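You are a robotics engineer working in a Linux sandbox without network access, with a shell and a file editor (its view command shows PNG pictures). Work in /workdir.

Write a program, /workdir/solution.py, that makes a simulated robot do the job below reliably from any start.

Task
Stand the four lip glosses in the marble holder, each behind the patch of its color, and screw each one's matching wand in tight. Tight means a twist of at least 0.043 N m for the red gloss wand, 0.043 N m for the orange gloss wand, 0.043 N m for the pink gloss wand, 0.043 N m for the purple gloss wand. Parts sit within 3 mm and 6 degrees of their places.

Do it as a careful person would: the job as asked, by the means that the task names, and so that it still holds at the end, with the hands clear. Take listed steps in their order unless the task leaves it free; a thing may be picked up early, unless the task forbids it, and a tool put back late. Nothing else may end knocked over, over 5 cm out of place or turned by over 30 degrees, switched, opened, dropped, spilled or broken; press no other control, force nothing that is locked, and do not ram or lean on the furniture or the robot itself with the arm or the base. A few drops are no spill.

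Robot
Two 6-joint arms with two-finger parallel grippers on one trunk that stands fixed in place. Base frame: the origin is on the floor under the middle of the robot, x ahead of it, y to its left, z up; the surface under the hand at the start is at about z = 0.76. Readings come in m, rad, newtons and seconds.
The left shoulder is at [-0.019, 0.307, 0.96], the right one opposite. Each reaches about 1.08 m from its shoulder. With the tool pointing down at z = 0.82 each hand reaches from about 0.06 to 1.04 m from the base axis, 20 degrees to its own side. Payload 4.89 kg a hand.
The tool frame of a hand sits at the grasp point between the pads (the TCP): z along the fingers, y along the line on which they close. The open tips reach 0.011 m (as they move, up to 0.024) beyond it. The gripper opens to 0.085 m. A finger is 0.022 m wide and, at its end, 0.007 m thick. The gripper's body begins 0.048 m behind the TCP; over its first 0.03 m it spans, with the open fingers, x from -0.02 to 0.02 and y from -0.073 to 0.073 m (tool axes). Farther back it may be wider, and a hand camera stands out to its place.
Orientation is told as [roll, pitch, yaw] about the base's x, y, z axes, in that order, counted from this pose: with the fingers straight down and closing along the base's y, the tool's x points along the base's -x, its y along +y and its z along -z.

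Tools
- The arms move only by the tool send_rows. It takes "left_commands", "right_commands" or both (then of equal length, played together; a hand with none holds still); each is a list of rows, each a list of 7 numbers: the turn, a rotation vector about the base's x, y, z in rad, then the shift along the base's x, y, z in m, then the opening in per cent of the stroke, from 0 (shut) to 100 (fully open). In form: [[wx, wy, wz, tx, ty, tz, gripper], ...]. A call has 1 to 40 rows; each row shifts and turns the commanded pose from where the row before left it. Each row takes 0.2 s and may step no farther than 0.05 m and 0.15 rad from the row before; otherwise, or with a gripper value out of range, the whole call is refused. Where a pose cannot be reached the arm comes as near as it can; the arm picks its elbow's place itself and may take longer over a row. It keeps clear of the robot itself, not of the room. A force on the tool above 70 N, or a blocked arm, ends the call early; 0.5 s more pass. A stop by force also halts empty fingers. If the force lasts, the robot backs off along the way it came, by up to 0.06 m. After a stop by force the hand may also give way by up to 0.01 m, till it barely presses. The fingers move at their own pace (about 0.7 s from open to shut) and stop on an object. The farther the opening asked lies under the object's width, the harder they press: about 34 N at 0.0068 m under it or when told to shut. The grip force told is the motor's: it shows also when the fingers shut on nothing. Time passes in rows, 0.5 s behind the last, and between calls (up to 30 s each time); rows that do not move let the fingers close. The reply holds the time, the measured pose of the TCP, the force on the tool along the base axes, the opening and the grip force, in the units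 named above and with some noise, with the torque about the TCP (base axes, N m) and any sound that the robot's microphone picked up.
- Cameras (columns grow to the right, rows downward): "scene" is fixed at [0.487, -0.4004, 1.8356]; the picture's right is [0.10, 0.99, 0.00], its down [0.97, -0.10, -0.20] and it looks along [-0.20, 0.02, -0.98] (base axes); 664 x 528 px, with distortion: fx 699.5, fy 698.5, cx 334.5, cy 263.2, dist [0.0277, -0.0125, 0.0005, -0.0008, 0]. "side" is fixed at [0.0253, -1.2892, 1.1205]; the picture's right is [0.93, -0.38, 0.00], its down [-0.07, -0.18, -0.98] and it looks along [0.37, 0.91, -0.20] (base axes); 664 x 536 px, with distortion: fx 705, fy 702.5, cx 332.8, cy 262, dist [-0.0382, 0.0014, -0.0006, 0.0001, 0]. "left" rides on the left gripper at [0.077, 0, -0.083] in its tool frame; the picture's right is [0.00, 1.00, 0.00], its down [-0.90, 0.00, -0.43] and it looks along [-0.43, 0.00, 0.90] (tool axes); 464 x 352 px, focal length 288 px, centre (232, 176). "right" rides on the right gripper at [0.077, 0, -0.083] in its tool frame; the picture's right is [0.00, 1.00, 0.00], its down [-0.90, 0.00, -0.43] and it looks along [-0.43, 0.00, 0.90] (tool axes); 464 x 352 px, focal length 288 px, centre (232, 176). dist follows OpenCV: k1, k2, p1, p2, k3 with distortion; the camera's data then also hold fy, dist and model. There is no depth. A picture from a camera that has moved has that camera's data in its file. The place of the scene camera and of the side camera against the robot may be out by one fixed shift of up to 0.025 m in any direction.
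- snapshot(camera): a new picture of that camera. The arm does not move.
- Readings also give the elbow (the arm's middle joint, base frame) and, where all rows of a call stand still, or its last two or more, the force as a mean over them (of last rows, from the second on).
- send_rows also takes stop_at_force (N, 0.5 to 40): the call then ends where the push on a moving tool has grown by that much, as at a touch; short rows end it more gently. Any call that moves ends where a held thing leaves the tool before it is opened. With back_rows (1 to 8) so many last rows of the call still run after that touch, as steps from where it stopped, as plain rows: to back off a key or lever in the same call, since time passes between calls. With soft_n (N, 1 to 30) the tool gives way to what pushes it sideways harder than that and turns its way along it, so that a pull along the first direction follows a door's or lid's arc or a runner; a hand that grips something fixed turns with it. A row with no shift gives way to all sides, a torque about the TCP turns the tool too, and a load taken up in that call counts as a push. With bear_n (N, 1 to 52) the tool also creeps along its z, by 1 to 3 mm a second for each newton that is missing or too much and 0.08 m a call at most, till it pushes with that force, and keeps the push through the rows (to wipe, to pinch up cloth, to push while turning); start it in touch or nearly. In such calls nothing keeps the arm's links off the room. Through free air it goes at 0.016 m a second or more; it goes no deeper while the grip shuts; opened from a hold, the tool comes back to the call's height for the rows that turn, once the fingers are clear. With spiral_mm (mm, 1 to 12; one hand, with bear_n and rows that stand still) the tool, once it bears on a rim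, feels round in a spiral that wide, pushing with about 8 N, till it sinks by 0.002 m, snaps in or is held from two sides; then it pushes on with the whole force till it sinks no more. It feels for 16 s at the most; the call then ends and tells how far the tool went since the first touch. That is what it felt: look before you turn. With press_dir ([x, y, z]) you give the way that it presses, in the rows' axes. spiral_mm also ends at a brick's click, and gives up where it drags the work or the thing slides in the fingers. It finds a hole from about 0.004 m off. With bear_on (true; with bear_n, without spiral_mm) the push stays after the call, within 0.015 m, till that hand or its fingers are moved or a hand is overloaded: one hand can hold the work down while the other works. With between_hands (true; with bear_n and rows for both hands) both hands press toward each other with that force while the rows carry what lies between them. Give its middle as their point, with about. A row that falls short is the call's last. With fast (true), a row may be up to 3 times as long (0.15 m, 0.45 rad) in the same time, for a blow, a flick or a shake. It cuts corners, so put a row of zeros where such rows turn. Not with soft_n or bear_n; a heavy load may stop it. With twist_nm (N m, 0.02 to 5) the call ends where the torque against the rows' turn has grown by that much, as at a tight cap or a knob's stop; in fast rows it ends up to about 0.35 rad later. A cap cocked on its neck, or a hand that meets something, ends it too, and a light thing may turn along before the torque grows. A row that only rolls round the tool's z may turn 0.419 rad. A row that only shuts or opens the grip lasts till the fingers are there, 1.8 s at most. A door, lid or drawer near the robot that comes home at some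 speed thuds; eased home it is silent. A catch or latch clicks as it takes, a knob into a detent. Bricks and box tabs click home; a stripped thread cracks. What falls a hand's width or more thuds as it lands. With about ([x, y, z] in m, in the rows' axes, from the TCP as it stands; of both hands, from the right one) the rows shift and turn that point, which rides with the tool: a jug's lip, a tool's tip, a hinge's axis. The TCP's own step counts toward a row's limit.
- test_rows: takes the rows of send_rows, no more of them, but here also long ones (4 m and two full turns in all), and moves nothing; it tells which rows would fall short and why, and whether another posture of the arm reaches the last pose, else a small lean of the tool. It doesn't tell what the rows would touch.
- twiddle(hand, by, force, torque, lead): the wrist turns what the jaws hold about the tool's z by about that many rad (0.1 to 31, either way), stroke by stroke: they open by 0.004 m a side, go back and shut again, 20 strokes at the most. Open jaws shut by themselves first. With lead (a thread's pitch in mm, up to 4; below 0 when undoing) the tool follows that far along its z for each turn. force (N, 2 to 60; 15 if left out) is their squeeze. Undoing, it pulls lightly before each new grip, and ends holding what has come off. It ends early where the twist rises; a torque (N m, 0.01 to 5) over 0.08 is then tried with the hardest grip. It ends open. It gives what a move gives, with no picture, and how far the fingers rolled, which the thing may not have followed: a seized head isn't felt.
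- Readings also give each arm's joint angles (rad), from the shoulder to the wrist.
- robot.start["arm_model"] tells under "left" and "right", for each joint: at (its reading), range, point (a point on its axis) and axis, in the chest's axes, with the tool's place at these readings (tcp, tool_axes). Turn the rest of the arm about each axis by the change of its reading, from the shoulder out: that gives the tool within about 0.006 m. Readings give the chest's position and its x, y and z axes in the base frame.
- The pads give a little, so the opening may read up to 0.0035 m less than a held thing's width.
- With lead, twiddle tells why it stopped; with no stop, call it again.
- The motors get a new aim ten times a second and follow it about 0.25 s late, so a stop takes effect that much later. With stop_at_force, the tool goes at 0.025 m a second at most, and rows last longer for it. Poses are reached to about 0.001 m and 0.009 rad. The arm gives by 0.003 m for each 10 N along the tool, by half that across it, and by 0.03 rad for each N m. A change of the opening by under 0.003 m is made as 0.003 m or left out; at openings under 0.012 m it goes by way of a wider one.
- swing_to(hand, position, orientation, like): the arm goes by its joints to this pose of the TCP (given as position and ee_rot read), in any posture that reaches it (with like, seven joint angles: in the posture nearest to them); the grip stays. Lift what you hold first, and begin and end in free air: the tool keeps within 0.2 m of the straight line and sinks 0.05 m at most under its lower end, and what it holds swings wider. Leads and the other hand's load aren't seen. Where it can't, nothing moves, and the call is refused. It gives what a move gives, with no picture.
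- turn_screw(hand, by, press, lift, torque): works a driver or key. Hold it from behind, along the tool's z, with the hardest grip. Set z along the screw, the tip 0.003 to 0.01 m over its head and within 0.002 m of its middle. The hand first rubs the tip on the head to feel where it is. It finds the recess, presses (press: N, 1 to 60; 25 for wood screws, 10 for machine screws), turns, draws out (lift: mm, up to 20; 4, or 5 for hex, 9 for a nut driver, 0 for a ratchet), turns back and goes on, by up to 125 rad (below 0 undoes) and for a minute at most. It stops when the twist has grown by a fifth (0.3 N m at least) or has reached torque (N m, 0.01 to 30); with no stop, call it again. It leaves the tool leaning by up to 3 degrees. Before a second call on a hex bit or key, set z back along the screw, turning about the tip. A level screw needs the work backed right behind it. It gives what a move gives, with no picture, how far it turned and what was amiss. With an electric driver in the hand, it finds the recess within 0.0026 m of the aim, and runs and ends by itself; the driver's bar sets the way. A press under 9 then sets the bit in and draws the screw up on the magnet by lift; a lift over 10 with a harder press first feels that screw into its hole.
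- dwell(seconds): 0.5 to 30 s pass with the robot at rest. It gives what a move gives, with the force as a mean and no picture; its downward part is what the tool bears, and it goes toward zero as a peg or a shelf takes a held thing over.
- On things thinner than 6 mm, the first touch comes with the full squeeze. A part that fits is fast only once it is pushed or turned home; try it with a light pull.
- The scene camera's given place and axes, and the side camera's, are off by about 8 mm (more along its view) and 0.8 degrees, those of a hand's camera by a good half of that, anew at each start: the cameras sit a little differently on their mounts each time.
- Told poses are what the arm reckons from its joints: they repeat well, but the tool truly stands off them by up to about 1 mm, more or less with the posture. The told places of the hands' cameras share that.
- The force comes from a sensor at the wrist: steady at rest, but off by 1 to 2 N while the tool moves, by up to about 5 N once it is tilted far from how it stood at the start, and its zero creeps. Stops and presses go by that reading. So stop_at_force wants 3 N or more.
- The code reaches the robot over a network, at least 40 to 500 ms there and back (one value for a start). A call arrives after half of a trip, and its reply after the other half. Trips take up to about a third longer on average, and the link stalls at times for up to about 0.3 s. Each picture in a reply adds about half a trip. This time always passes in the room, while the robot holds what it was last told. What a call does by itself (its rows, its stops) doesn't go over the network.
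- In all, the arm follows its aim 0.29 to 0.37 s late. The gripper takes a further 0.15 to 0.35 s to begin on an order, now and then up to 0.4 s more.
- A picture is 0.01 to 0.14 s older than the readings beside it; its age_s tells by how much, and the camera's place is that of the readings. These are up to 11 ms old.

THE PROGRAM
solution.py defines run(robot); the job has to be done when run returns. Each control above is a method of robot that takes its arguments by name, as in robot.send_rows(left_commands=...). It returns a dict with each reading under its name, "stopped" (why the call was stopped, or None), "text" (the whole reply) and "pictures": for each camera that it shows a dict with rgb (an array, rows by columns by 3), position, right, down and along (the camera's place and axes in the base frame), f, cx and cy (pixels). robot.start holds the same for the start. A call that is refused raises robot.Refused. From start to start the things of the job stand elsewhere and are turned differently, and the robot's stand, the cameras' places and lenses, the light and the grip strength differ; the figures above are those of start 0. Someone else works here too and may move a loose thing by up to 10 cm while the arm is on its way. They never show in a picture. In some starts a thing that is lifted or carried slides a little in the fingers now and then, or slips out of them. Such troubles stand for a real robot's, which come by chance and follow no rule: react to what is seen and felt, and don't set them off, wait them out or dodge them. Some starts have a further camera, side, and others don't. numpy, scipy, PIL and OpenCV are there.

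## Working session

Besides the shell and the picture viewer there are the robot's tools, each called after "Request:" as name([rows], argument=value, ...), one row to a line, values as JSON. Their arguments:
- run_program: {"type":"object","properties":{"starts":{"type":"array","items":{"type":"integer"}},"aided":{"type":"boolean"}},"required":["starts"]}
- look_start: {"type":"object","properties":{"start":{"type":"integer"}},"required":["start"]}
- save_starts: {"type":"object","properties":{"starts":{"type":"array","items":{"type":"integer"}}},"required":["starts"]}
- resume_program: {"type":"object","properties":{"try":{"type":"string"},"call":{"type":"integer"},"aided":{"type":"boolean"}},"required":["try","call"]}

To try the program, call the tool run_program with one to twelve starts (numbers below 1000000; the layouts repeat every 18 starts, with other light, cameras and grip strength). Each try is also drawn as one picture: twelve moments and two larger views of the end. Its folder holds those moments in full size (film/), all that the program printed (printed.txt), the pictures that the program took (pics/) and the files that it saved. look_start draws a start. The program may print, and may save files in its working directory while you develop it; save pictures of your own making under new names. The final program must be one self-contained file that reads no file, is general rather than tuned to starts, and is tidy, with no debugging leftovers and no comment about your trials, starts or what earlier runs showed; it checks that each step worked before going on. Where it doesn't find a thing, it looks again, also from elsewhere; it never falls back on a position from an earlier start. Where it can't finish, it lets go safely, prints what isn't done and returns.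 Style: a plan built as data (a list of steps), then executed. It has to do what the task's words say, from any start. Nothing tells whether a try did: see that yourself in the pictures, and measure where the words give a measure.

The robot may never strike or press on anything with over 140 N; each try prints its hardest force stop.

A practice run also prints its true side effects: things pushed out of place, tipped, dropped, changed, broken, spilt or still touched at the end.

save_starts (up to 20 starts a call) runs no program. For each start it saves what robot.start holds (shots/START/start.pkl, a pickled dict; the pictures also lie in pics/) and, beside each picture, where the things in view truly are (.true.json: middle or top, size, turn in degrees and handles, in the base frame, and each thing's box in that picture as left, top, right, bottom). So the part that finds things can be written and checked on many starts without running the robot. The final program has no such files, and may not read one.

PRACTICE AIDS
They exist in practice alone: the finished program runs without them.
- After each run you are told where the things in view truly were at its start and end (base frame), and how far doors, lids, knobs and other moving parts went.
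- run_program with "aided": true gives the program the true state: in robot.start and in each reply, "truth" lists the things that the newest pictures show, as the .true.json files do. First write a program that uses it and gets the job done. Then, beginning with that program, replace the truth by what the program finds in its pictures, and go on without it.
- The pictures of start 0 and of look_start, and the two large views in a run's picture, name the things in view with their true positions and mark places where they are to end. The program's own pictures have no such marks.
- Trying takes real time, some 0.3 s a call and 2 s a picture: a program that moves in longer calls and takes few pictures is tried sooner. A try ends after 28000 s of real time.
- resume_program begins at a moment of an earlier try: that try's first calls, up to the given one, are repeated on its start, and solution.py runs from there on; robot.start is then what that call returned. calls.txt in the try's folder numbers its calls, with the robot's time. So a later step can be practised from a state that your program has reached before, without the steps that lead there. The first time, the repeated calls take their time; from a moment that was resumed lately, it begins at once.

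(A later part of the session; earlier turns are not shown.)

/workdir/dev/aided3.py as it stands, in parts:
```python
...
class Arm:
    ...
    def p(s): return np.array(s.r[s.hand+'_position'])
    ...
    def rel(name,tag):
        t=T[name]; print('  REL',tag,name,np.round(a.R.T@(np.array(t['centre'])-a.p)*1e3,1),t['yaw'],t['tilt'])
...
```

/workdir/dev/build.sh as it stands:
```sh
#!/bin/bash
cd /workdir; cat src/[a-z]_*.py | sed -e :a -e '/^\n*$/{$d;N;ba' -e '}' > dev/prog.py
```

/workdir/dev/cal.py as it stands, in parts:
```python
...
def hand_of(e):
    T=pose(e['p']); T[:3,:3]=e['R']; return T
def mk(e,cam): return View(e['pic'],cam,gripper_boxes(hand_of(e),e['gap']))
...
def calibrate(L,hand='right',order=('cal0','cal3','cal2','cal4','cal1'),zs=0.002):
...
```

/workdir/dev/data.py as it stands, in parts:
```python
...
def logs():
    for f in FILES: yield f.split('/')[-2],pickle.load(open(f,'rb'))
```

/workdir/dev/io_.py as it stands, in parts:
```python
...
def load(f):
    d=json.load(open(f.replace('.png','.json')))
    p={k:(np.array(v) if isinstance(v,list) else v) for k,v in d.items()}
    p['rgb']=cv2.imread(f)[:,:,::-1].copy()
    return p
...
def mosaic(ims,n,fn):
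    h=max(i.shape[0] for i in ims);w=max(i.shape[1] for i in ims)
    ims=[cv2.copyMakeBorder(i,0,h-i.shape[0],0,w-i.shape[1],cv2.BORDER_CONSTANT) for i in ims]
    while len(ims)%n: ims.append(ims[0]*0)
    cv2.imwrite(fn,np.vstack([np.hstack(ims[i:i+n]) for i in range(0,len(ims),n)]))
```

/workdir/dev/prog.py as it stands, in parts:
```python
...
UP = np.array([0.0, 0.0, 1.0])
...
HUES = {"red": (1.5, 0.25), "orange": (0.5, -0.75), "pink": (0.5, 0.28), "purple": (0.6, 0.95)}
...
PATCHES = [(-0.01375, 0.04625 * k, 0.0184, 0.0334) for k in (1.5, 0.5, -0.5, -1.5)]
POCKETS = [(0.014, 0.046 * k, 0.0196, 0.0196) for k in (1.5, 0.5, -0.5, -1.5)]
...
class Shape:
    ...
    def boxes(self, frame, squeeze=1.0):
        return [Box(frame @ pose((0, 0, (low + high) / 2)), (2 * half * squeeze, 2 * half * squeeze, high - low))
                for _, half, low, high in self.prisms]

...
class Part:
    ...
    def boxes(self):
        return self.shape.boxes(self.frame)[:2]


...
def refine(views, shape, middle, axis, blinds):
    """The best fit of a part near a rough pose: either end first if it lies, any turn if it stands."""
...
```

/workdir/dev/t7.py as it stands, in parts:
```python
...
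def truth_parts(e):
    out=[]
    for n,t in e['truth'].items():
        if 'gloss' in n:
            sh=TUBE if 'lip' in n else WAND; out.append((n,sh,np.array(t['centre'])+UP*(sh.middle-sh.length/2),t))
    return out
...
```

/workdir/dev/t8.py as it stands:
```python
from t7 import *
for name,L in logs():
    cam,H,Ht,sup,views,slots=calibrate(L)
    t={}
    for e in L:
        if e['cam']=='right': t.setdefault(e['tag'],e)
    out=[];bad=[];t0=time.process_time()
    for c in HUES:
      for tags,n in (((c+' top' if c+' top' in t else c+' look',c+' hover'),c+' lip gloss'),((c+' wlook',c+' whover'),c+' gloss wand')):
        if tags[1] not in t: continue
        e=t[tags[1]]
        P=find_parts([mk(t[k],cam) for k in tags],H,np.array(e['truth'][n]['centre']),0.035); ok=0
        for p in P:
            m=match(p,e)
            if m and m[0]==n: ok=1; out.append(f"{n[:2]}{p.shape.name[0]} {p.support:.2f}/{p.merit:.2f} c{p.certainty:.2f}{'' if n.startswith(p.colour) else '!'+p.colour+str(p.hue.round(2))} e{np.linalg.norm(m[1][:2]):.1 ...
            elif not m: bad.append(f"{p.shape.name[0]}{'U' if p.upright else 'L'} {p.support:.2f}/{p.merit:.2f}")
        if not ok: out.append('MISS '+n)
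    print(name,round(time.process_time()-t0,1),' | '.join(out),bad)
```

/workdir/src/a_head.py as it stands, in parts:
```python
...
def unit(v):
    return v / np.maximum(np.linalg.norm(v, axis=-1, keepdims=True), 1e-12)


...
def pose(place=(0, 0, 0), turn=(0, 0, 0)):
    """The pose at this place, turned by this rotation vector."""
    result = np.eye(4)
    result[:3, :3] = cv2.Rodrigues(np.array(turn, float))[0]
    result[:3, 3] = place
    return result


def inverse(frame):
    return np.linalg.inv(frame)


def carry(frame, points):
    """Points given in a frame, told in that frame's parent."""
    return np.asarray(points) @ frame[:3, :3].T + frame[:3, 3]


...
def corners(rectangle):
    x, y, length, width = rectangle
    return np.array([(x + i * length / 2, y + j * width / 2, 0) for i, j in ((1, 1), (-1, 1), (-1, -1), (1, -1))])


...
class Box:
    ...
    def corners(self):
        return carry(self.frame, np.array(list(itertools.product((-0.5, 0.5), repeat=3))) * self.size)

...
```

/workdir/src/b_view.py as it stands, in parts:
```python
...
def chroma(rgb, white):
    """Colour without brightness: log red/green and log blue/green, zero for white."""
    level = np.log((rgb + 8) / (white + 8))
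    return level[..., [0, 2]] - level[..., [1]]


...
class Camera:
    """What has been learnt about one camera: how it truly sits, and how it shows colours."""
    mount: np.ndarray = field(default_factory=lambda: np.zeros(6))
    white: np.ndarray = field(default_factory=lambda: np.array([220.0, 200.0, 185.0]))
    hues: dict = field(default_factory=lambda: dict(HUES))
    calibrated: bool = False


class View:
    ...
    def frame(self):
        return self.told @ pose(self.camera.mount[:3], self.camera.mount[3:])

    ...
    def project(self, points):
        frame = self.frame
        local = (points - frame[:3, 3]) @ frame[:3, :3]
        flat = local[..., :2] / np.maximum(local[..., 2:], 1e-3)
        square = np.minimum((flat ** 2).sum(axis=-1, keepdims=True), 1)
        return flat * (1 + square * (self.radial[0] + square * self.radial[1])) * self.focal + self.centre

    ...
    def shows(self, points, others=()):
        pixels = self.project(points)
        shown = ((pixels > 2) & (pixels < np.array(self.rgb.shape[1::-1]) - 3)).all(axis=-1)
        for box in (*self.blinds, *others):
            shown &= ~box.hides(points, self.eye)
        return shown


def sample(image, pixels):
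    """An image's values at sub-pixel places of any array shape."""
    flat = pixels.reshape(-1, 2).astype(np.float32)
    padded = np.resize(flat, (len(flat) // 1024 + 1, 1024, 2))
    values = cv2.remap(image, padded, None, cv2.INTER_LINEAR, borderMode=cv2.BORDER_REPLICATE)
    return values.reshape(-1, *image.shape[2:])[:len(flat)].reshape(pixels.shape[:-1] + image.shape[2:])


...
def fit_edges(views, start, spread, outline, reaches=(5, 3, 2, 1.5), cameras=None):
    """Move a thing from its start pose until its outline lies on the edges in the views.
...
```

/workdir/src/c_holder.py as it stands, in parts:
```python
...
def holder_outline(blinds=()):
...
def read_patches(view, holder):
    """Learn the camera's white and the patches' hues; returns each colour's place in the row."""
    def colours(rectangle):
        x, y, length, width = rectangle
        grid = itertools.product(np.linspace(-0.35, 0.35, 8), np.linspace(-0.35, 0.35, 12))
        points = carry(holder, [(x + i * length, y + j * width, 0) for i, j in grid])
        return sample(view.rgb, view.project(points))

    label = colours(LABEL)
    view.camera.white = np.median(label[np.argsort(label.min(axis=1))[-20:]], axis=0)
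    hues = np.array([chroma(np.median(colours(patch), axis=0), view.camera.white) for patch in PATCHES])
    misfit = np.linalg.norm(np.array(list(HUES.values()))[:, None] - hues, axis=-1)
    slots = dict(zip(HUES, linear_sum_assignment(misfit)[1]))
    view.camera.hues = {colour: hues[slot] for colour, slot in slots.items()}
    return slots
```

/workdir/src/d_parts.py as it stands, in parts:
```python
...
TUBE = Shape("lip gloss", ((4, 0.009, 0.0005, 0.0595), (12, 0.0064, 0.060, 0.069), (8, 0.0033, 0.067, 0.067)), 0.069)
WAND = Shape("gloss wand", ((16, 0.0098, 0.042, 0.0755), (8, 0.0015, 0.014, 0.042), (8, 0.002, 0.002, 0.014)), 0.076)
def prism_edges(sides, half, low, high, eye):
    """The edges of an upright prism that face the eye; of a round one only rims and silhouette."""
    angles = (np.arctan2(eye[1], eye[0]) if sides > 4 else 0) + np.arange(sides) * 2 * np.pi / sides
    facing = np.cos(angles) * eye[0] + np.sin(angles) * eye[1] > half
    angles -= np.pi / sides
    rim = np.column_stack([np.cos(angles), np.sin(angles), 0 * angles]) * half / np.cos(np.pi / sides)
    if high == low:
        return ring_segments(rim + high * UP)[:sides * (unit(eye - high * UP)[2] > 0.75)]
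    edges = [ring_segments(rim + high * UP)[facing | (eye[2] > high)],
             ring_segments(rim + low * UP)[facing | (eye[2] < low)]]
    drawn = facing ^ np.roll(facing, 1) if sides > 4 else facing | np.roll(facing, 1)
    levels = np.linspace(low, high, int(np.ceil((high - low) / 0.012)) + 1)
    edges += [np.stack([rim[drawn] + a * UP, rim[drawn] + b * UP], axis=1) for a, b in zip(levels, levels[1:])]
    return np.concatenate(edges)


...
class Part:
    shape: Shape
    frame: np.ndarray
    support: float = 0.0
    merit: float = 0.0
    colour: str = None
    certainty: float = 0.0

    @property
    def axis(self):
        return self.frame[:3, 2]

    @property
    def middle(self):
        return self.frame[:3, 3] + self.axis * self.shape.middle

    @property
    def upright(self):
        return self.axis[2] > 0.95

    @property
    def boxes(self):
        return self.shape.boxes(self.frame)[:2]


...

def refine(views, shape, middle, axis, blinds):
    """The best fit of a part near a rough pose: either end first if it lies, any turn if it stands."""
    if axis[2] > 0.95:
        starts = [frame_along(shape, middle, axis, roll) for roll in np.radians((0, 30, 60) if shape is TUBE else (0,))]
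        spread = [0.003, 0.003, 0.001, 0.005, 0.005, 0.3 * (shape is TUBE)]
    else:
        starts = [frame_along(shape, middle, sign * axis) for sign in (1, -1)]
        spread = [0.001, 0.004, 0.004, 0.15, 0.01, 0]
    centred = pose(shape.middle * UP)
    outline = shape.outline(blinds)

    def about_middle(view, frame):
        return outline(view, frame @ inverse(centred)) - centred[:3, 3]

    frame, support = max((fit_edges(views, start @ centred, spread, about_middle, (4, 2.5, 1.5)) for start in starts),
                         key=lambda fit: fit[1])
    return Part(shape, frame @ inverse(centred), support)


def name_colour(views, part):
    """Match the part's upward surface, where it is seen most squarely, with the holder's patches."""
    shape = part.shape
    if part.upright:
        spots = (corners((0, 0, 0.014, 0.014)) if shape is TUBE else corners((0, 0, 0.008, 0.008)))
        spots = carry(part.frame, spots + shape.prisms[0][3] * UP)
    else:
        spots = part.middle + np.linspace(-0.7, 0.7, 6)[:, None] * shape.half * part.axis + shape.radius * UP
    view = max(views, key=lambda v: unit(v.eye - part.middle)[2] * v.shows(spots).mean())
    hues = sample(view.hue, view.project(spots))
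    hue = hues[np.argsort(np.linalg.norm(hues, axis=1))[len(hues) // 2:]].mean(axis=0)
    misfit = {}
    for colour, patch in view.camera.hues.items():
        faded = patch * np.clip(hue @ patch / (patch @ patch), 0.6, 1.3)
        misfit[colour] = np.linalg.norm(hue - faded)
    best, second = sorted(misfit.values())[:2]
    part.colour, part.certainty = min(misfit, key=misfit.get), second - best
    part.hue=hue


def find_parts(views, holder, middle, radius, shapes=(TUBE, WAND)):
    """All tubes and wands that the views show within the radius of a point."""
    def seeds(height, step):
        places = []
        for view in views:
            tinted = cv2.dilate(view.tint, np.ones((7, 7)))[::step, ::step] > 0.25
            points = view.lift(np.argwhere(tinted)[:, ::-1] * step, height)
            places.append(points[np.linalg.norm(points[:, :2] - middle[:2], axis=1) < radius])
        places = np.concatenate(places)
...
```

```bash
cd /workdir; python3 - <<'E'
s=open('src/d_parts.py').read()
s=s.replace('''    levels = np.linspace(low''','''    if sides == 4:
        edges = [ends[:, :1] + np.array(span)[:, None] * (ends[:, 1:] - ends[:, :1])
                 for ends in edges for span in ((0.05, 0.35), (0.35, 0.65), (0.65, 0.95))]
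    levels = np.linspace(low''')
a=s.index("    if part.upright:\n        spots"); b=s.index("    misfit = {}")
s=s[:a]+'''    grid = np.array(list(itertools.product(np.linspace(-1, 1, 13), np.linspace(-1, 1, 13), [0])))
    if part.upright:
        radii = np.linalg.norm(grid, axis=1)
        spots = grid[radii > 0.85 if shape is TUBE else radii < 0.85] * shape.radius
        spots = carry(part.frame, spots + shape.prisms[0][3] * UP)
    else:
        spots = carry(part.frame, grid[:, [2, 0, 1]] * (0, 0.005, 0.8 * shape.half) + shape.middle * UP)
        spots += shape.radius * UP
    view = max(views, key=lambda v: unit(v.eye - spots.mean(axis=0))[2] * v.shows(spots).mean())
    hues = sample(view.hue, view.project(spots))
    hue = hues[np.argsort(hues @ (1, 0.3))[-len(hues) // 4:]].mean(axis=0)
'''+s[b:]
open('src/d_parts.py','w').write(s)
s=open('dev/t8.py').read()
s=s.replace("{'' if n.startswith(p.colour) else '!'+p.colour+str(p.hue.round(2))}","{'' if n.startswith(p.colour) else '!'+p.colour}{p.hue.round(1) if p.shape is TUBE else ''}").replace("if m and m[0]==n: ok=1; out","if m and m[0]==n: ok=1; p.shape is TUBE and out")
open('dev/t8.py','w').write(s)
E
dev/build.sh; cd dev; python3 t8.py;  python3 t7.py | grep -o "[a-z]* [0-9./]*![a-z]*" | tr '\n' ' '
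```

```text
007_start4 3.3 rel 0.72/1.22 c0.11[ 0.7 -0.1] e1.0 y4 | orl 0.58/0.99 c0.62[ 0.4 -0.5] e1.6 y2 | pil 0.76/1.26 c0.27[0.5 0.1] e1.1 y1 | pul 0.66/1.09 c0.03!pink[0.3 0.4] e1.8 y-2 []
009_start0 3.4 rel 0.75/1.23 c0.38[ 1.1 -0.1] e1.3 y0 | orl 0.66/1.09 c0.72[ 0.5 -0.6] e1.7 y2 | pil 0.55/1.06 c0.32[0.4 0.1] e2.6 y1 | pul 0.63/1.04 c0.02!pink[0.3 0.4] e2.2 y-1 ['gU 0.35/0.68']
009_start11 3.9 rel 0.76/1.23 c0.44[ 1.1 -0. ] e1.6 y-3 | orl 0.82/1.16 c0.84[ 0.4 -0.7] e1.2 y-0 | pil 0.76/1.26 c0.34[0.5 0.1] e1.2 y-1 | pul 0.77/1.22 c0.17[0.5 0.6] e1.1 y2 ['gL 0.51/0.87', 'lU 0.56/0.62']
009_start2 3.2 orl 0.76/1.19 c0.81[ 0.5 -0.7] e1.0 y1 | pil 0.77/1.22 c0.28[0.5 0.1] e1.7 y1 | pul 0.75/1.23 c0.13[0.4 0.5] e1.7 y5 ['gU 0.49/0.90', 'gL 0.43/0.73', 'gU 0.40/0.65']
009_start3 3.0 rel 0.74/1.23 c0.08[ 0.7 -0.2] e1.0 y-4 | orl 0.76/1.17 c0.78[ 0.4 -0.6] e1.2 y3 | pil 0.75/1.23 c0.22[0.5 0.1] e1.5 y1 | pul 0.77/1.18 c0.10[0.4 0.5] e0.8 y-2 ['gU 0.42/0.83', 'gU 0.40/0.66']
010_start1 3.2 rel 0.80/1.21 c0.26[ 0.8 -0.1] e2.5 y-1 | orl 0.61/1.00 c0.56[ 0.5 -0.5] e2.6 y-4 | pil 0.86/1.27 c0.25[0.5 0.1] e1.6 y0 | pul 0.77/1.14 c0.23[0.4 0.5] e1.8 y5 []
010_start10 3.4 rel 0.77/1.24 c0.29[ 1.  -0.1] e1.1 y1 | orl 0.70/1.15 c0.75[ 0.5 -0.6] e0.6 y-0 | pil 0.82/1.28 c0.30[0.5 0.2] e0.8 y1 | pul 0.74/1.12 c0.14[0.4 0.5] e0.9 y2 ['gU 0.42/0.65', 'gU 0.44/0.75']
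010_start5 3.1 rel 0.85/1.26 c0.33[ 1. -0.] e1.9 y-0 | orl 0.64/1.03 c0.59[ 0.5 -0.5] e1.1 y-6 | pil 0.69/1.12 c0.37[0.4 0.2] e1.6 y-1 | pul 0.81/1.12 c0.07[0.4 0.5] e1.8 y2 ['gU 0.40/0.75', 'gU 0.32/0.62']
010_start6 3.0 rel 0.68/1.10 c0.24[ 0.8 -0.2] e2.3 y0 | orl 0.87/1.15 c0.71[ 0.4 -0.6] e1.6 y0 | pil 0.82/1.23 c0.32[0.5 0.2] e1.6 y-1 | pul 0.67/1.08 c0.12[0.4 0.5] e1.7 y-0 ['gU 0.38/0.71', 'gU 0.36/0.65']
010_start8 3.4 rel 0.72/1.16 c0.12[ 0.7 -0.1] e1.4 y2 | orl 0.84/1.16 c0.57[ 0.4 -0.5] e1.7 y-0 | pil 0.84/1.28 c0.29[0.5 0.2] e2.0 y-0 | pul 0.70/1.03 c0.06!pink[0.3 0.3] e2.3 y7 ['gL 0.41/0.60', 'gU 0.28/0.61']
010_start9 2.9 rel 0.78/1.20 c0.34[ 1.  -0.2] e2.2 y2 | orl 0.79/1.20 c0.81[ 0.5 -0.6] e2.0 y1 | pil 0.73/1.18 c0.15[0.5 0.1] e2.2 y-0 | MISS purple lip gloss ['gU 0.51/0.93', 'gL 0.50/0.79', 'gL 0.47/0.72']
pul 0.72/1.06!pink pul 0.68/1.03!pink pul 0.77/1.13!pink pul 0.78/1.14!pink rel 0.87/1.33!orange pul 0.74/1.11!pink pul 0.77/1.19!pink rel 0.66/1.09!pink pul 0.62/0.91!pink pul 0.81/1.23!pink 
```

```bash
cd /workdir/dev; cat > t9.py <<'E'
from t7 import *
rows=[]
for name,L in logs():
    cam,H,Ht,sup,views,slots=calibrate(L)
    v0=views[0]; pat={c:sample(v0.rgb,v0.project(carry(H,corners((*PATCHES[s][:2],0.006,0.012))))).mean(0) for c,s in slots.items()}
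    for e in L:
        w=e['tag'].split()
        if e['cam']!='right' or not(w[0].startswith('survey') or w[-1] in('top','look','hover')): continue
        v=mk(e,cam); solid=[Box(H @ pose(-HOLDER_SIZE[2] / 2 * UP), HOLDER_SIZE - 0.001)]
        TP=[x for x in truth_parts(e) if x[1] is TUBE]
        for n,sh,m,t in TP:
            if len(w)>1 and not n.startswith(w[0]): continue
            if not v.shows(m+np.array([[0,0,.04],[0,0,-.02]])).all(): continue
            p=refine([v],sh,m+UP*(H[2,3]-.796),UP,solid)
            if p.support<0.5: continue
            others=[b for x in TP if x[0]!=n for b in TUBE.boxes(pose(x[2]-0.03*UP),1.4)]
            g=np.array(list(itertools.product(np.linspace(-1,1,13),np.linspace(-1,1,13),[0]))); r=np.linalg.norm(g,axis=1)
            sp=carry(p.frame,g[r>0.85]*0.009+0.06*UP); sp=sp[v.shows(sp,p.boxes[1:]+others)]
            if len(sp)<20: continue
            c=sample(v.rgb,v.project(sp)); h=chroma(c,cam.white); top=c[np.argsort(h@(1,.3))[-len(c)//4:]].mean(0)
            eye=carry(inverse(p.frame),v.eye); k=np.argmax([eye[0],eye[1],-eye[0],-eye[1]])
            fp=carry(p.frame@pose(turn=k*np.pi/2*UP),[(0.009,y,z) for y in np.linspace(-.005,.005,5) for z in np.linspace(.01,.05,9)]); fp=fp[v.shows(fp,solid+others)]
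            cos=unit(eye-[0,0,.03])[k%2]*(1 if k<2 else -1)-0.009/np.linalg.norm(eye)
            side=np.median(sample(v.rgb,v.project(fp)),0) if len(fp)>15 else top*np.nan
            a=np.linspace(0,6.28,40); ring=p.frame[:3,3]+np.column_stack([np.cos(a),np.sin(a),0*a])*0.03
            tab=np.median(sample(v.rgb,v.project(ring)),0)
            rows.append(dict(run=name,tag=w[-1][:6],c=n.split()[0],top=top,side=side,cos=cos,tab=tab,white=cam.white,pat=pat,up=unit(eye-.06*UP)[2]))
pickle.dump(rows,open('/tmp/col.pkl','wb'))
E
python3 t9.py; cat > t10.py <<'E'
import pickle,numpy as np
rows=pickle.load(open('/tmp/col.pkl','rb'))
def ch(c,w,g): x=((c+4)/(w+4))**g; x=x/x.sum(); return np.array([(x[0]-x[1])/1.414,(2*x[2]-x[0]-x[1])/2.449])
def ang(a): return np.degrees(np.arctan2(a[1],a[0]))
for g in (1,2.2):
  print('gamma',g,'patch angles',{c:np.round(np.percentile([ang(ch(r['pat'][c],r['white'],g)-ch(r['tab'],r['white'],g)) for r in rows],[0,50,100])) for c in rows[0]['pat']})
  for key,sel in (('top',lambda r:r['tag']=='survey'),('top',lambda r:r['tag']!='survey' and r['up']>0.93),('side',lambda r:r['cos']>0.2 and r['tag']=='survey'),('side',lambda r:r['cos']>0.2 and r['tag']!='survey')):
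    out=[]
    for c in ('orange','red','pink','purple'):
        R=[r for r in rows if r['c']==c and sel(r) and np.isfinite(r[key]).all()]
        A=[ang(ch(r[key],r['white'],g)-ch(r['tab'],r['white'],g)) for r in R]; B=[np.log(r[key][1]/r['tab'][1]) for r in R]
        out.append(f"{c[:2]} n{len(R)} a{np.percentile(A,[0,5,50,95,100]).round().astype(int)}"+(f" b{np.percentile(B,[0,50,100]).round(1)}" if g==1 else ''))
    print(' ',key,*out)
E
python3 t10.py
```

```text
gamma 1 patch angles {'red': array([-28., -13.,  -5.]), 'orange': array([-58., -44., -32.]), 'pink': array([-6., 49., 72.]), 'purple': array([58., 73., 82.])}
  top or n30 a[-43 -42 -30 -12  -2] b[-1.  -0.5 -0.1] re n32 a[-29 -27 -15  -4   3] b[-1.7 -1.1 -0.5] pi n29 a[-30 -13  32  60  69] b[-0.9 -0.5 -0. ] pu n33 a[46 52 73 81 81] b[-1.5 -1.1 -0.6]
  top or n17 a[-42 -42 -34 -27 -24] b[-0.9 -0.6  0.1] re n16 a[-25 -22 -17  -9  -9] b[-1.8 -1.3 -1. ] pi n17 a[ 8 10 32 50 57] b[-0.8 -0.5 -0.1] pu n17 a[61 65 69 77 79] b[-1.5 -1.2 -0.9]
  side or n22 a[-49 -48 -43 -39 -27] b[-0.8 -0.3  0. ] re n26 a[-48 -43 -33 -27 -25] b[-1.7 -0.8 -0.4] pi n28 a[-46 -32  -4  58  65] b[-0.8 -0.3 -0. ] pu n26 a[-14  -3  56  80  83] b[-1.2 -0.6 -0.2]
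  side or n13 a[-51 -51 -46 -36 -35] b[-0.6 -0.2  0. ] re n13 a[-48 -45 -36 -23 -22] b[-0.8 -0.6 -0.2] pi n11 a[-35 -31 -12  21  29] b[-0.6 -0.3 -0.1] pu n12 a[ 7 17 61 70 74] b[-0.9 -0.6 -0.2]
gamma 2.2 patch angles {'red': array([-30., -14.,  -8.]), 'orange': array([-48., -28., -17.]), 'pink': array([-11.,  46.,  72.]), 'purple': array([67., 81., 90.])}
  top or n30 a[-30 -28 -18  -9  -3] re n32 a[-25 -21 -14  -6  -2] pi n29 a[-31 -16  24  58  69] pu n33 a[44 52 76 84 85]
  top or n17 a[-28 -28 -21 -16 -15] re n16 a[-20 -19 -15 -10  -9] pi n17 a[ 2  4 24 43 54] pu n17 a[64 68 73 80 83]
  side or n22 a[-35 -33 -26 -23 -16] re n26 a[-32 -31 -23 -19 -18] pi n28 a[-42 -29  -6  55  62] pu n26 a[-12  -4  49  82  84]
  side or n13 a[-35 -35 -27 -22 -21] re n13 a[-35 -33 -25 -16 -14] pi n11 a[-29 -26 -11  14  22] pu n12 a[ 3 13 55 67 70]
```

```bash
cd /workdir/dev; cat > t10.py <<'E'
import pickle,numpy as np,itertools
rows=pickle.load(open('/tmp/col.pkl','rb'))
C=('orange','red','pink','purple')
def feat(c,wb): l=np.log(c+8); return np.stack([l[...,0]-l[...,1],l[...,2]-l[...,1],wb*l[...,1]],-1)
def mis(r,wb,g,tmax,ratio,haze):
    out={}
    for c in C:
        p=r['pat'][c]*r['tab'][1]/(r['white'][1]*ratio)
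        t=np.linspace(0,tmax,8)[:,None]
        grey=r['white']*r['tab'][1]/r['white'][1]
        m=np.concatenate([((1-t)*p**g+t*b**g)**(1/g) for b in ((r['tab'],grey) if haze else (r['tab'],))])
        out[c]=np.linalg.norm(feat(m,wb)-feat(r['top'],wb),axis=1).min()
    return out
print(np.percentile([r['tab'][1]/r['white'][1] for r in rows],[0,25,50,75,100]))
res=[]
for wb,g,tmax,ratio,haze in itertools.product((0,0.2,0.35,0.5,0.7),(1,2.2),(0.15,0.3,0.45),(0.8,1.0,1.2),(0,1)):
    M={'s':[],'c':[]}
    for r in rows:
        m=mis(r,wb,g,tmax,ratio,haze); w=min(v for k,v in m.items() if k!=r['c']); d=(w-m[r['c']])
        if r['tag']=='survey': M['s'].append(d)
        elif r['up']>0.93: M['c'].append(d)
    res.append((np.mean(np.sort(M['c'])[:3]),(wb,g,tmax,ratio,haze),np.sort(M['c'])[:5].round(2),np.mean(np.array(M['s'])<0).round(2),np.percentile(M['s'],[0,5,25]).round(2)))
for x in sorted(res,key=lambda x:-x[0])[:8]: print(x)
E
python3 t10.py
```

```text
[0.36837092 0.46838133 0.52432042 0.64693725 1.22604489]
(np.float64(0.2094858579700446), (0.7, 1, 0.15, 0.8, 0), array([0.17, 0.22, 0.24, 0.24, 0.25]), np.float64(0.06), array([-0.09,  0.01,  0.2 ]))
(np.float64(0.20745943252446675), (0.7, 1, 0.15, 0.8, 1), array([0.16, 0.22, 0.24, 0.24, 0.25]), np.float64(0.06), array([-0.09,  0.  ,  0.2 ]))
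(np.float64(0.14244864829403117), (0.7, 1, 0.15, 1.0, 0), array([0.1 , 0.16, 0.16, 0.17, 0.19]), np.float64(0.09), array([-0.17, -0.04,  0.19]))
(np.float64(0.14244864829403117), (0.7, 1, 0.15, 1.0, 1), array([0.1 , 0.16, 0.16, 0.17, 0.19]), np.float64(0.09), array([-0.17, -0.04,  0.2 ]))
(np.float64(0.13873872004176957), (0.5, 1, 0.15, 0.8, 0), array([0.12, 0.15, 0.15, 0.17, 0.18]), np.float64(0.08), array([-0.14, -0.05,  0.17]))
(np.float64(0.13638522441620335), (0.5, 1, 0.15, 0.8, 1), array([0.12, 0.14, 0.15, 0.17, 0.18]), np.float64(0.08), array([-0.15, -0.05,  0.19]))
(np.float64(0.120906809504297), (0.5, 1, 0.15, 1.0, 0), array([0.1 , 0.12, 0.14, 0.14, 0.17]), np.float64(0.08), array([-0.17, -0.06,  0.16]))
(np.float64(0.1190394320377806), (0.5, 1, 0.15, 1.0, 1), array([0.1 , 0.12, 0.13, 0.14, 0.17]), np.float64(0.09), array([-0.17, -0.06,  0.17]))
```

```bash
cd /workdir/dev; python3 - <<'E'
s=open('t10.py').read()
s=s.replace("p=r['pat'][c]*r['tab'][1]/(r['white'][1]*ratio)","p=r['pat'][c]*(r['tab'][1]/r['white'][1])**g*ratio; g0=g; g=1").replace("out[c]=np","g=g0; out[c]=np")
s=s.replace("itertools.product((0,0.2,0.35,0.5,0.7),(1,2.2),(0.15,0.3,0.45),(0.8,1.0,1.2),(0,1))","itertools.product((0.5,0.7,1.0),(0,0.5,0.75,1),(0.1,0.2,0.3),(0.6,0.8,1.0,1.2,1.4,1.7),(0,))")
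s=s.replace("res.append((np.mean(np.sort(M['c'])[:3])","res.append((round(np.mean(np.sort(M['c'])[:3])/np.median(M['c']),2)")
open('t10.py','w').write(s)
E
python3 t10.py
```

```text
[0.36837092 0.46838133 0.52432042 0.64693725 1.22604489]
(np.float64(0.43), (1.0, 1, 0.1, 1.4, 0), array([0.2 , 0.22, 0.25, 0.26, 0.28]), np.float64(0.08), array([-0.25, -0.02,  0.23]))
(np.float64(0.42), (0.7, 0.5, 0.1, 1.2, 0), array([0.16, 0.21, 0.23, 0.23, 0.24]), np.float64(0.06), array([-0.12, -0.03,  0.17]))
(np.float64(0.42), (1.0, 0.75, 0.1, 1.2, 0), array([0.22, 0.23, 0.23, 0.24, 0.27]), np.float64(0.05), array([-0.19,  0.02,  0.23]))
(np.float64(0.41), (0.7, 0.75, 0.1, 1.4, 0), array([0.15, 0.22, 0.22, 0.23, 0.23]), np.float64(0.06), array([-0.14, -0.01,  0.16]))
(np.float64(0.41), (1.0, 0.5, 0.1, 1.0, 0), array([0.21, 0.22, 0.25, 0.27, 0.28]), np.float64(0.06), array([-0.14, -0.03,  0.24]))
(np.float64(0.39), (0.7, 1, 0.1, 1.7, 0), array([0.15, 0.2 , 0.22, 0.22, 0.23]), np.float64(0.06), array([-0.15, -0.  ,  0.17]))
(np.float64(0.37), (0.5, 0.5, 0.2, 1.0, 0), array([0.04, 0.19, 0.19, 0.2 , 0.21]), np.float64(0.02), array([-0.05,  0.03,  0.19]))
(np.float64(0.37), (0.5, 0.75, 0.2, 1.0, 0), array([0.04, 0.19, 0.2 , 0.22, 0.22]), np.float64(0.01), array([-0.06,  0.03,  0.19]))
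```

```bash
cd /workdir; python3 - <<'E'
s=open('src/b_view.py').read()
s=s.replace("    hues: dict = field(default_factory=lambda: dict(HUES))\n    calibrated: bool = False\n","    patches: dict = None\n")
open('src/b_view.py','w').write(s)
s=open('src/c_holder.py').read()
a=s.index("    hues = np.array([chroma"); b=s.index("    return slots")
s=s[:a]+'''    patches = np.array([np.median(colours(patch), axis=0) for patch in PATCHES])
    misfit = np.linalg.norm(np.array(list(HUES.values()))[:, None] - chroma(patches, view.camera.white), axis=-1)
    slots = dict(zip(HUES, linear_sum_assignment(misfit)[1]))
    view.camera.patches = patches[list(slots.values())]
'''+s[b:]
s=s.replace("Learn the camera's white and the patches' hues;","Learn how the camera shows white and the patches;")
open('src/c_holder.py','w').write(s)
s=open('src/d_parts.py').read()
a=s.index("    hues = sample(view.hue"); b=s.index("def find_parts")
s=s[:a]+'''    white = view.camera.white
    shades = sample(view.rgb, view.project(spots))
    shade = shades[np.argsort(chroma(shades, white) @ (1, 0.3))[-len(shades) // 4:]].mean(axis=0)
    ground = np.median(sample(view.rgb, view.project(part.middle + 0.035 * grid)), axis=0)
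    expected = view.camera.patches * 1.15 * (ground[1] / white[1]) ** 0.6
    expected = expected + np.linspace(0, 0.15, 4)[:, None, None] * (ground - expected)
    darker = np.log((shade[1] + 8) / (expected[..., 1:2] + 8))
    return np.linalg.norm(np.concatenate([chroma(expected, shade), 0.8 * darker], axis=-1), axis=-1).min(axis=0)


def find_held(view, shape, expected, hand):
    """Where a held part is: as expected, or slid and swivelled between the pads."""
    pivot = pose((inverse(expected) @ hand)[2, 3] * UP)
    best = fit_part([view], shape, expected, pivot, [0.002, 0.001, 0, 0.003, 0.002, 0])
    for slide, swivel in itertools.product(np.arange(0, 0.025, 0.004), (-0.12, 0, 0.12)):
        start = pose(-slide * UP) @ expected @ pivot @ pose(turn=(0, swivel, 0)) @ inverse(pivot)
        other = fit_part([view], shape, start, pivot, [0.002, 0.001, 0.003, 0.003, 0.08, 0])
        other.support -= 0.08
        best = max(best, other, key=lambda fit: fit.support)
    return best


'''+s[b:]
s=s.replace('''def name_colour(views, part):
    """Match the part's upward surface, where it is seen most squarely, with the holder's patches."""''','''def colour_misfits(views, part):
    """How far the part's upward surface, where it is seen most squarely, is from each patch's colour."""''')
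s=s.replace("        name_colour(views, part)\n","        part.misfits = colour_misfits(views, part)\n")
s=s.replace("    colour: str = None\n    certainty: float = 0.0\n","    misfits: np.ndarray = None\n")
a=s.index("    centred = pose(shape.middle * UP)"); b=s.index("def colour_misfits")
s=s[:a]+'''    fits = [fit_part(views, shape, start, pose(shape.middle * UP), spread, blinds) for start in starts]
    return max(fits, key=lambda fit: fit.support)


'''+s[b:]
s=s.replace('''def refine(views''','''def fit_part(views, shape, start, pivot, spread, blinds=()):
    """Fit a part's outline from a start pose; it turns about the pivot, given in its own frame."""
    visible = shape.outline(blinds)

    def outline(view, frame):
        return visible(view, frame @ inverse(pivot)) - pivot[:3, 3]

    frame, support = fit_edges(views, start @ pivot, spread, outline, (4, 2.5, 1.5))
    return Part(shape, frame @ inverse(pivot), support)


def refine(views''')
open('src/d_parts.py','w').write(s)
E
dev/build.sh; cd dev; cat > t11.py <<'E'
from t7 import *
ims=[]
for name,L in logs():
    cam,H,Ht,sup,views,slots=calibrate(L)
    t={}
    for e in L:
        if e['cam']=='right': t.setdefault(e['tag'],e)
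    out=[];t0=time.process_time()
    for c in HUES:
        for sh,g,a,z0 in((TUBE,' gripped',' above',0.76),(WAND,' wgripped',' wabove',0.77)):
            if c+a not in t or t[c+a]['gap']<0.015 or abs(t[c+a]['R'][2,2])<0.999: continue
            hg=hand_of(t[c+g]); hold=pose((0,0,z0+H[2,3]-0.796-hg[2,3])); r=[]
            for k in(g,a):
                e=t[c+k]; v=mk(e,cam); h=hand_of(e)
                p=find_held(v,sh,h@hold,h); rel=inverse(h)@p.frame; r.append((rel[:3,3]-hold[:3,3])*1e3)
            Hn,s=fit_edges([v],H,[.003,.003,0,0,0,.02],holder_outline(p.boxes))
            off=(carry(inverse(Hn),p.frame[:3,3])[:2]-POCKETS[slots[c]][:2])*1e3
            out.append(f"{c[:2]}{sh.name[0]} {p.support:.2f} {r[0].round(1)}{r[1].round(1)}"+(f" H{s:.2f} off{off.round(1)}{' RIM' if c+' rim' in t else ''}" if sh is TUBE else ''))
    print(name,round(time.process_time()-t0,1)); print('   ','\n    '.join(' | '.join(out[i:i+2]) for i in range(0,len(out),2)))
E
python3 t11.py | sed 's/\[ */[/g; s/  */ /g'
```

```text
007_start4 6.2
 rel 0.45 [-0.2 -0.2 0. ][3.9 -0. 5.6] H0.92 off[2.3 -0.3] | reg 0.71 [1.3 0.2 0. ][1.5 0.7 0. ]
 orl 0.48 [0.9 0.6 0. ][-5.1 0.1 -0.7] H0.90 off[-5.4 -1.3] | org 0.65 [1.4 0.4 0. ][1.1 0.5 0. ]
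 pil 0.71 [3.4 0.6 -4.1][-3. 0.7 -4.5] H0.85 off[-3.9 0.1] | pig 0.67 [0.9 -0.5 0. ][0.4 0.8 0. ]
 pul 0.55 [1.3 0. 0. ][-4.2 0.1 -0.7] H0.81 off[-5.5 -1.3] | pug 0.78 [1.6 0.5 0. ][1.2 0.3 0. ]
009_start0 5.6
 rel 0.44 [0.7 -0.4 -7.8][-6.6 -0.1 1.3] H0.91 off[-8.5 -0.4] | reg 0.66 [1.7 -0.5 0. ][2.1 0.6 0. ]
 orl 0.53 [8. 0.2 -2.4][1.4 0.9 0. ] H0.84 off[-0.8 1.1] | org 0.45 [1.6 -0.6 0. ][1.4 -0.1 0. ]
 pil 0.36 [-11.2 0.1 2.6][-0.3 0.1 -7.4] H0.81 off[-2.3 0.2] RIM | pig 0.42 [-0.1 -0.9 0. ][2. 0.5 0. ]
 pul 0.47 [2.1 0.6 -3.2][1.4 -0.3 0. ] H0.76 off[0. -2.5] | pug 0.43 [0.2 -0.1 0. ][1.8 0.1 3.3]
009_start11 4.4
 rel 0.79 [-0.4 -0.7 0. ][1.6 -0.9 -5.3] H0.92 off[3.3 0.6] | orl 0.58 [1. -0.6 0. ][-6.9 -0.5 0.7] H0.97 off[-6.7 0.9]
 org 0.72 [0.7 -0.5 0. ][0.6 -1.1 -2.4] | pil 0.67 [0.7 -0.2 -3.8][1.8 -0.5 -1.8] H0.90 off[2.6 0.7] RIM
 pul 0.68 [1.6 -0.5 0. ][1.2 -0.6 0. ] H0.91 off[1. 0.7] | pug 0.63 [0.9 -0.4 0. ][0. -0.8 0. ]
009_start2 4.8
 reg 0.69 [-0.7 0.2 0. ][0.3 -0.4 -1.2] | orl 0.76 [0.6 -0.1 0. ][1.5 -0.1 -4.4] H0.95 off[3.4 -0.5]
 org 0.70 [-1.9 0.1 0. ][-1.4 -0.7 -2.8] | pil 0.74 [0.6 -0.6 -4.3][-7.2 -0.3 -4.8] H0.91 off[-5.2 -0.4]
 pul 0.74 [3.1 -0.6 -4.9][2.1 -0.1 -5.2] H0.88 off[3.6 1.1] RIM | pug 0.70 [-0.6 -0. 0. ][-3.8 -0.1 3.8]
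009_start3 4.3
 rel 0.65 [1.8 0. -3.9][7.8 -0.1 -13.4] H0.95 off[9.7 -0.1] RIM | reg 0.63 [-1. -0.7 -1.3][0.9 -0.1 -1.2]
 orl 0.74 [7.7 0.4 -0.1][-0. -0.1 -2.2] H0.89 off[2.5 -1.7] RIM | org 0.69 [-0.5 -0.3 0. ][-0.6 -0.5 -2. ]
 pul 0.68 [1.5 -0.3 -4. ][2. 0.2 -6.3] H0.87 off[2.4 -1.1] | pug 0.70 [1. -0.4 -0.3][0.3 0.4 -1.4]
010_start1 5.9
 rel 0.55 [1.4 -1. -3.6][-5.7 0.2 -2.4] H0.94 off[-5.8 3.1] | reg 0.73 [3. -0.6 3.6][1. -1.2 -1.9]
 orl 0.45 [-7.7 0.2 -1.9][-6.2 -0.8 -1.8] H0.90 off[-6.1 1.7] | org 0.69 [-0.7 0.2 0. ][-0.8 -1.4 0. ]
 pil 0.66 [1.5 -0.8 -4. ][0.6 -1.7 0. ] H0.87 off[1. 0.2] | pig 0.52 [0.6 -0.9 -1.6][3.8 -1.2 -7.1]
 pul 0.71 [4. -0.6 -4.2][6.8 -0.7 -4. ] H0.84 off[8.1 1. ] | pug 0.76 [-0.5 0.2 0. ][-0.1 -0.9 0. ]
010_start10 5.6
 rel 0.67 [1.1 0. 0. ][2.2 0.7 -4.9] H0.87 off[1.8 -0.3] | reg 0.70 [-0.1 0.1 -6. ][-2.3 0.3 -1.8]
 orl 0.64 [1.1 0.5 -3.5][1.4 0.6 -3.4] H0.92 off[2.4 0.8] RIM | org 0.76 [-1.7 0.2 0. ][0.5 0.7 -2.5]
 pil 0.76 [1.6 0.7 -4.9][1.4 0.8 -3.6] H0.86 off[2.8 -0.2] RIM | pul 0.77 [5.3 1. -3.1][2.3 0.8 -5.1] H0.85 off[3.1 -0.1]
 pug 0.75 [-1.2 0.1 0. ][-6.4 0.7 -4.9]
010_start5 6.6
 rel 0.53 [1. -1.1 0. ][-6.3 -0.2 1.2] H0.94 off[-7.3 2.4] | reg 0.72 [-0. -0.6 -1.2][1.3 -1.5 -0.2]
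 orl 0.58 [1.1 -1.1 0. ][1.1 -0.2 0. ] H0.92 off[0.7 1.8] | org 0.71 [0.5 -0.1 0. ][-0.2 -0.9 0. ]
 pil 0.60 [0.8 -0.4 0. ][0.8 -1. 0. ] H0.90 off[0.2 1.8] RIM | pig 0.49 [-0.2 0.1 0. ][3.6 -0.5 -6.1]
 pul 0.57 [0.9 -0.1 3.3][-6.7 -0.2 0.9] H0.83 off[-7.3 -0.4] RIM | pug 0.68 [-0.1 0.2 0. ][-0.3 -1. 0. ]
010_start6 4.9
 rel 0.55 [-5.4 0.2 0.3][-5.5 -0.1 -0.1] H0.95 off[-6.6 1.3] | reg 0.61 [1.6 -0.2 0. ][6.5 -0.8 3.5]
 pil 0.61 [-1.5 -0.3 1.6][-5.3 0. 0.4] H0.91 off[-7. 0.2] | pig 0.52 [4.4 -0.5 2.5][5.5 -1.1 5.3]
 pul 0.53 [-8. 0.1 1.4][-5.6 -0. 1.2] H0.91 off[-6.8 0.7] | pug 0.65 [13.5 -0.3 -18.4][1.6 -0.6 0. ]
010_start8 6.2
 rel 0.64 [1.8 -0.3 -4.4][-0.7 0.5 0. ] H0.89 off[0.1 0.7] | reg 0.67 [-0.8 -0.1 -1.1][-1.2 -0.3 -1.9]
 orl 0.59 [-0.8 0.5 0. ][-7. -0.5 -4.2] H0.88 off[-4.8 -0.1] | org 0.64 [-1.7 -0. 0. ][-1.5 -0.3 0. ]
 pil 0.60 [-0.5 0.8 0. ][-6.5 -0.4 -3.5] H0.78 off[-5.1 -0.8] | pig 0.61 [-3.5 -0.6 -2.1][-1.9 -0.9 -1.3]
 pul 0.57 [0.8 -0. -5.6][3.1 0. -5. ] H0.73 off[5.4 -1.3] | pug 0.64 [-1.7 -0.1 0. ][-0.7 -0.2 -1.6]
010_start9 3.6
 reg 0.75 [0.1 0.2 0. ][-2.1 -0.4 -2.2] | pil 0.74 [0.7 0.1 -4.9][0.1 -0.7 -3.9] H0.90 off[3. -1.5]
 pig 0.63 [8.3 -0.8 -3.5][-6.3 -1.3 -2.4] | pul 0.65 [0.9 -0.6 -3.5][-7.2 -0.6 -3.6] H0.89 off[-5.1 -1.1] RIM
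 pug 0.71 [-0.9 0.3 0. ][-1. -0.7 0. ]
```

```bash
cd /workdir/dev; cat > t12.py <<'E'
from t7 import *
def overlay(v,parts,S=4,box=None,extra=()):
    im=cv2.resize(np.clip(v.rgb[:,:,::-1],0,255).astype(np.uint8),None,fx=S,fy=S,interpolation=cv2.INTER_CUBIC)
    for k,p in enumerate(parts):
        for a,b in (v.project(carry(p.frame,p.shape.outline(extra)(v,p.frame)))+0.5)*S: cv2.line(im,tuple(a.astype(int)),tuple(b.astype(int)),[(0,255,0),(255,255,0),(0,255,255),(255,0,255)][k%4],1)
    if box: im=im[box[1]*S:box[3]*S,box[0]*S:box[2]*S]
    return im
if __name__=='__main__':
  ims=[]
  for name,L in logs():
    if name not in('010_start5','009_start11','010_start8'): continue
    cam,H,Ht,sup,views,slots=calibrate(L)
    t={e['tag']:e for e in L}
    for c,sh,g,a,z0 in(('purple',TUBE,' gripped',' gripped',0.76),('purple',TUBE,' gripped',' above',0.76),('orange',TUBE,' gripped',' above',0.76),('purple',WAND,' wgripped',' wcarried',0.77)):
        hg=hand_of(t[c+g]); hold=pose((0,0,z0+H[2,3]-0.796-hg[2,3])); e=t[c+a]; v=mk(e,cam); h=hand_of(e)
        p=fit_part([v],sh,h@hold,pose(0.06*UP),[0.002,0.001,0,0.003,0.002,0])
        ims.append(overlay(v,[p],4,(175,150,290,300)))
  mosaic(ims,4,'m0.png')
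E
python3 t12.py
```

```text
(no output)
```

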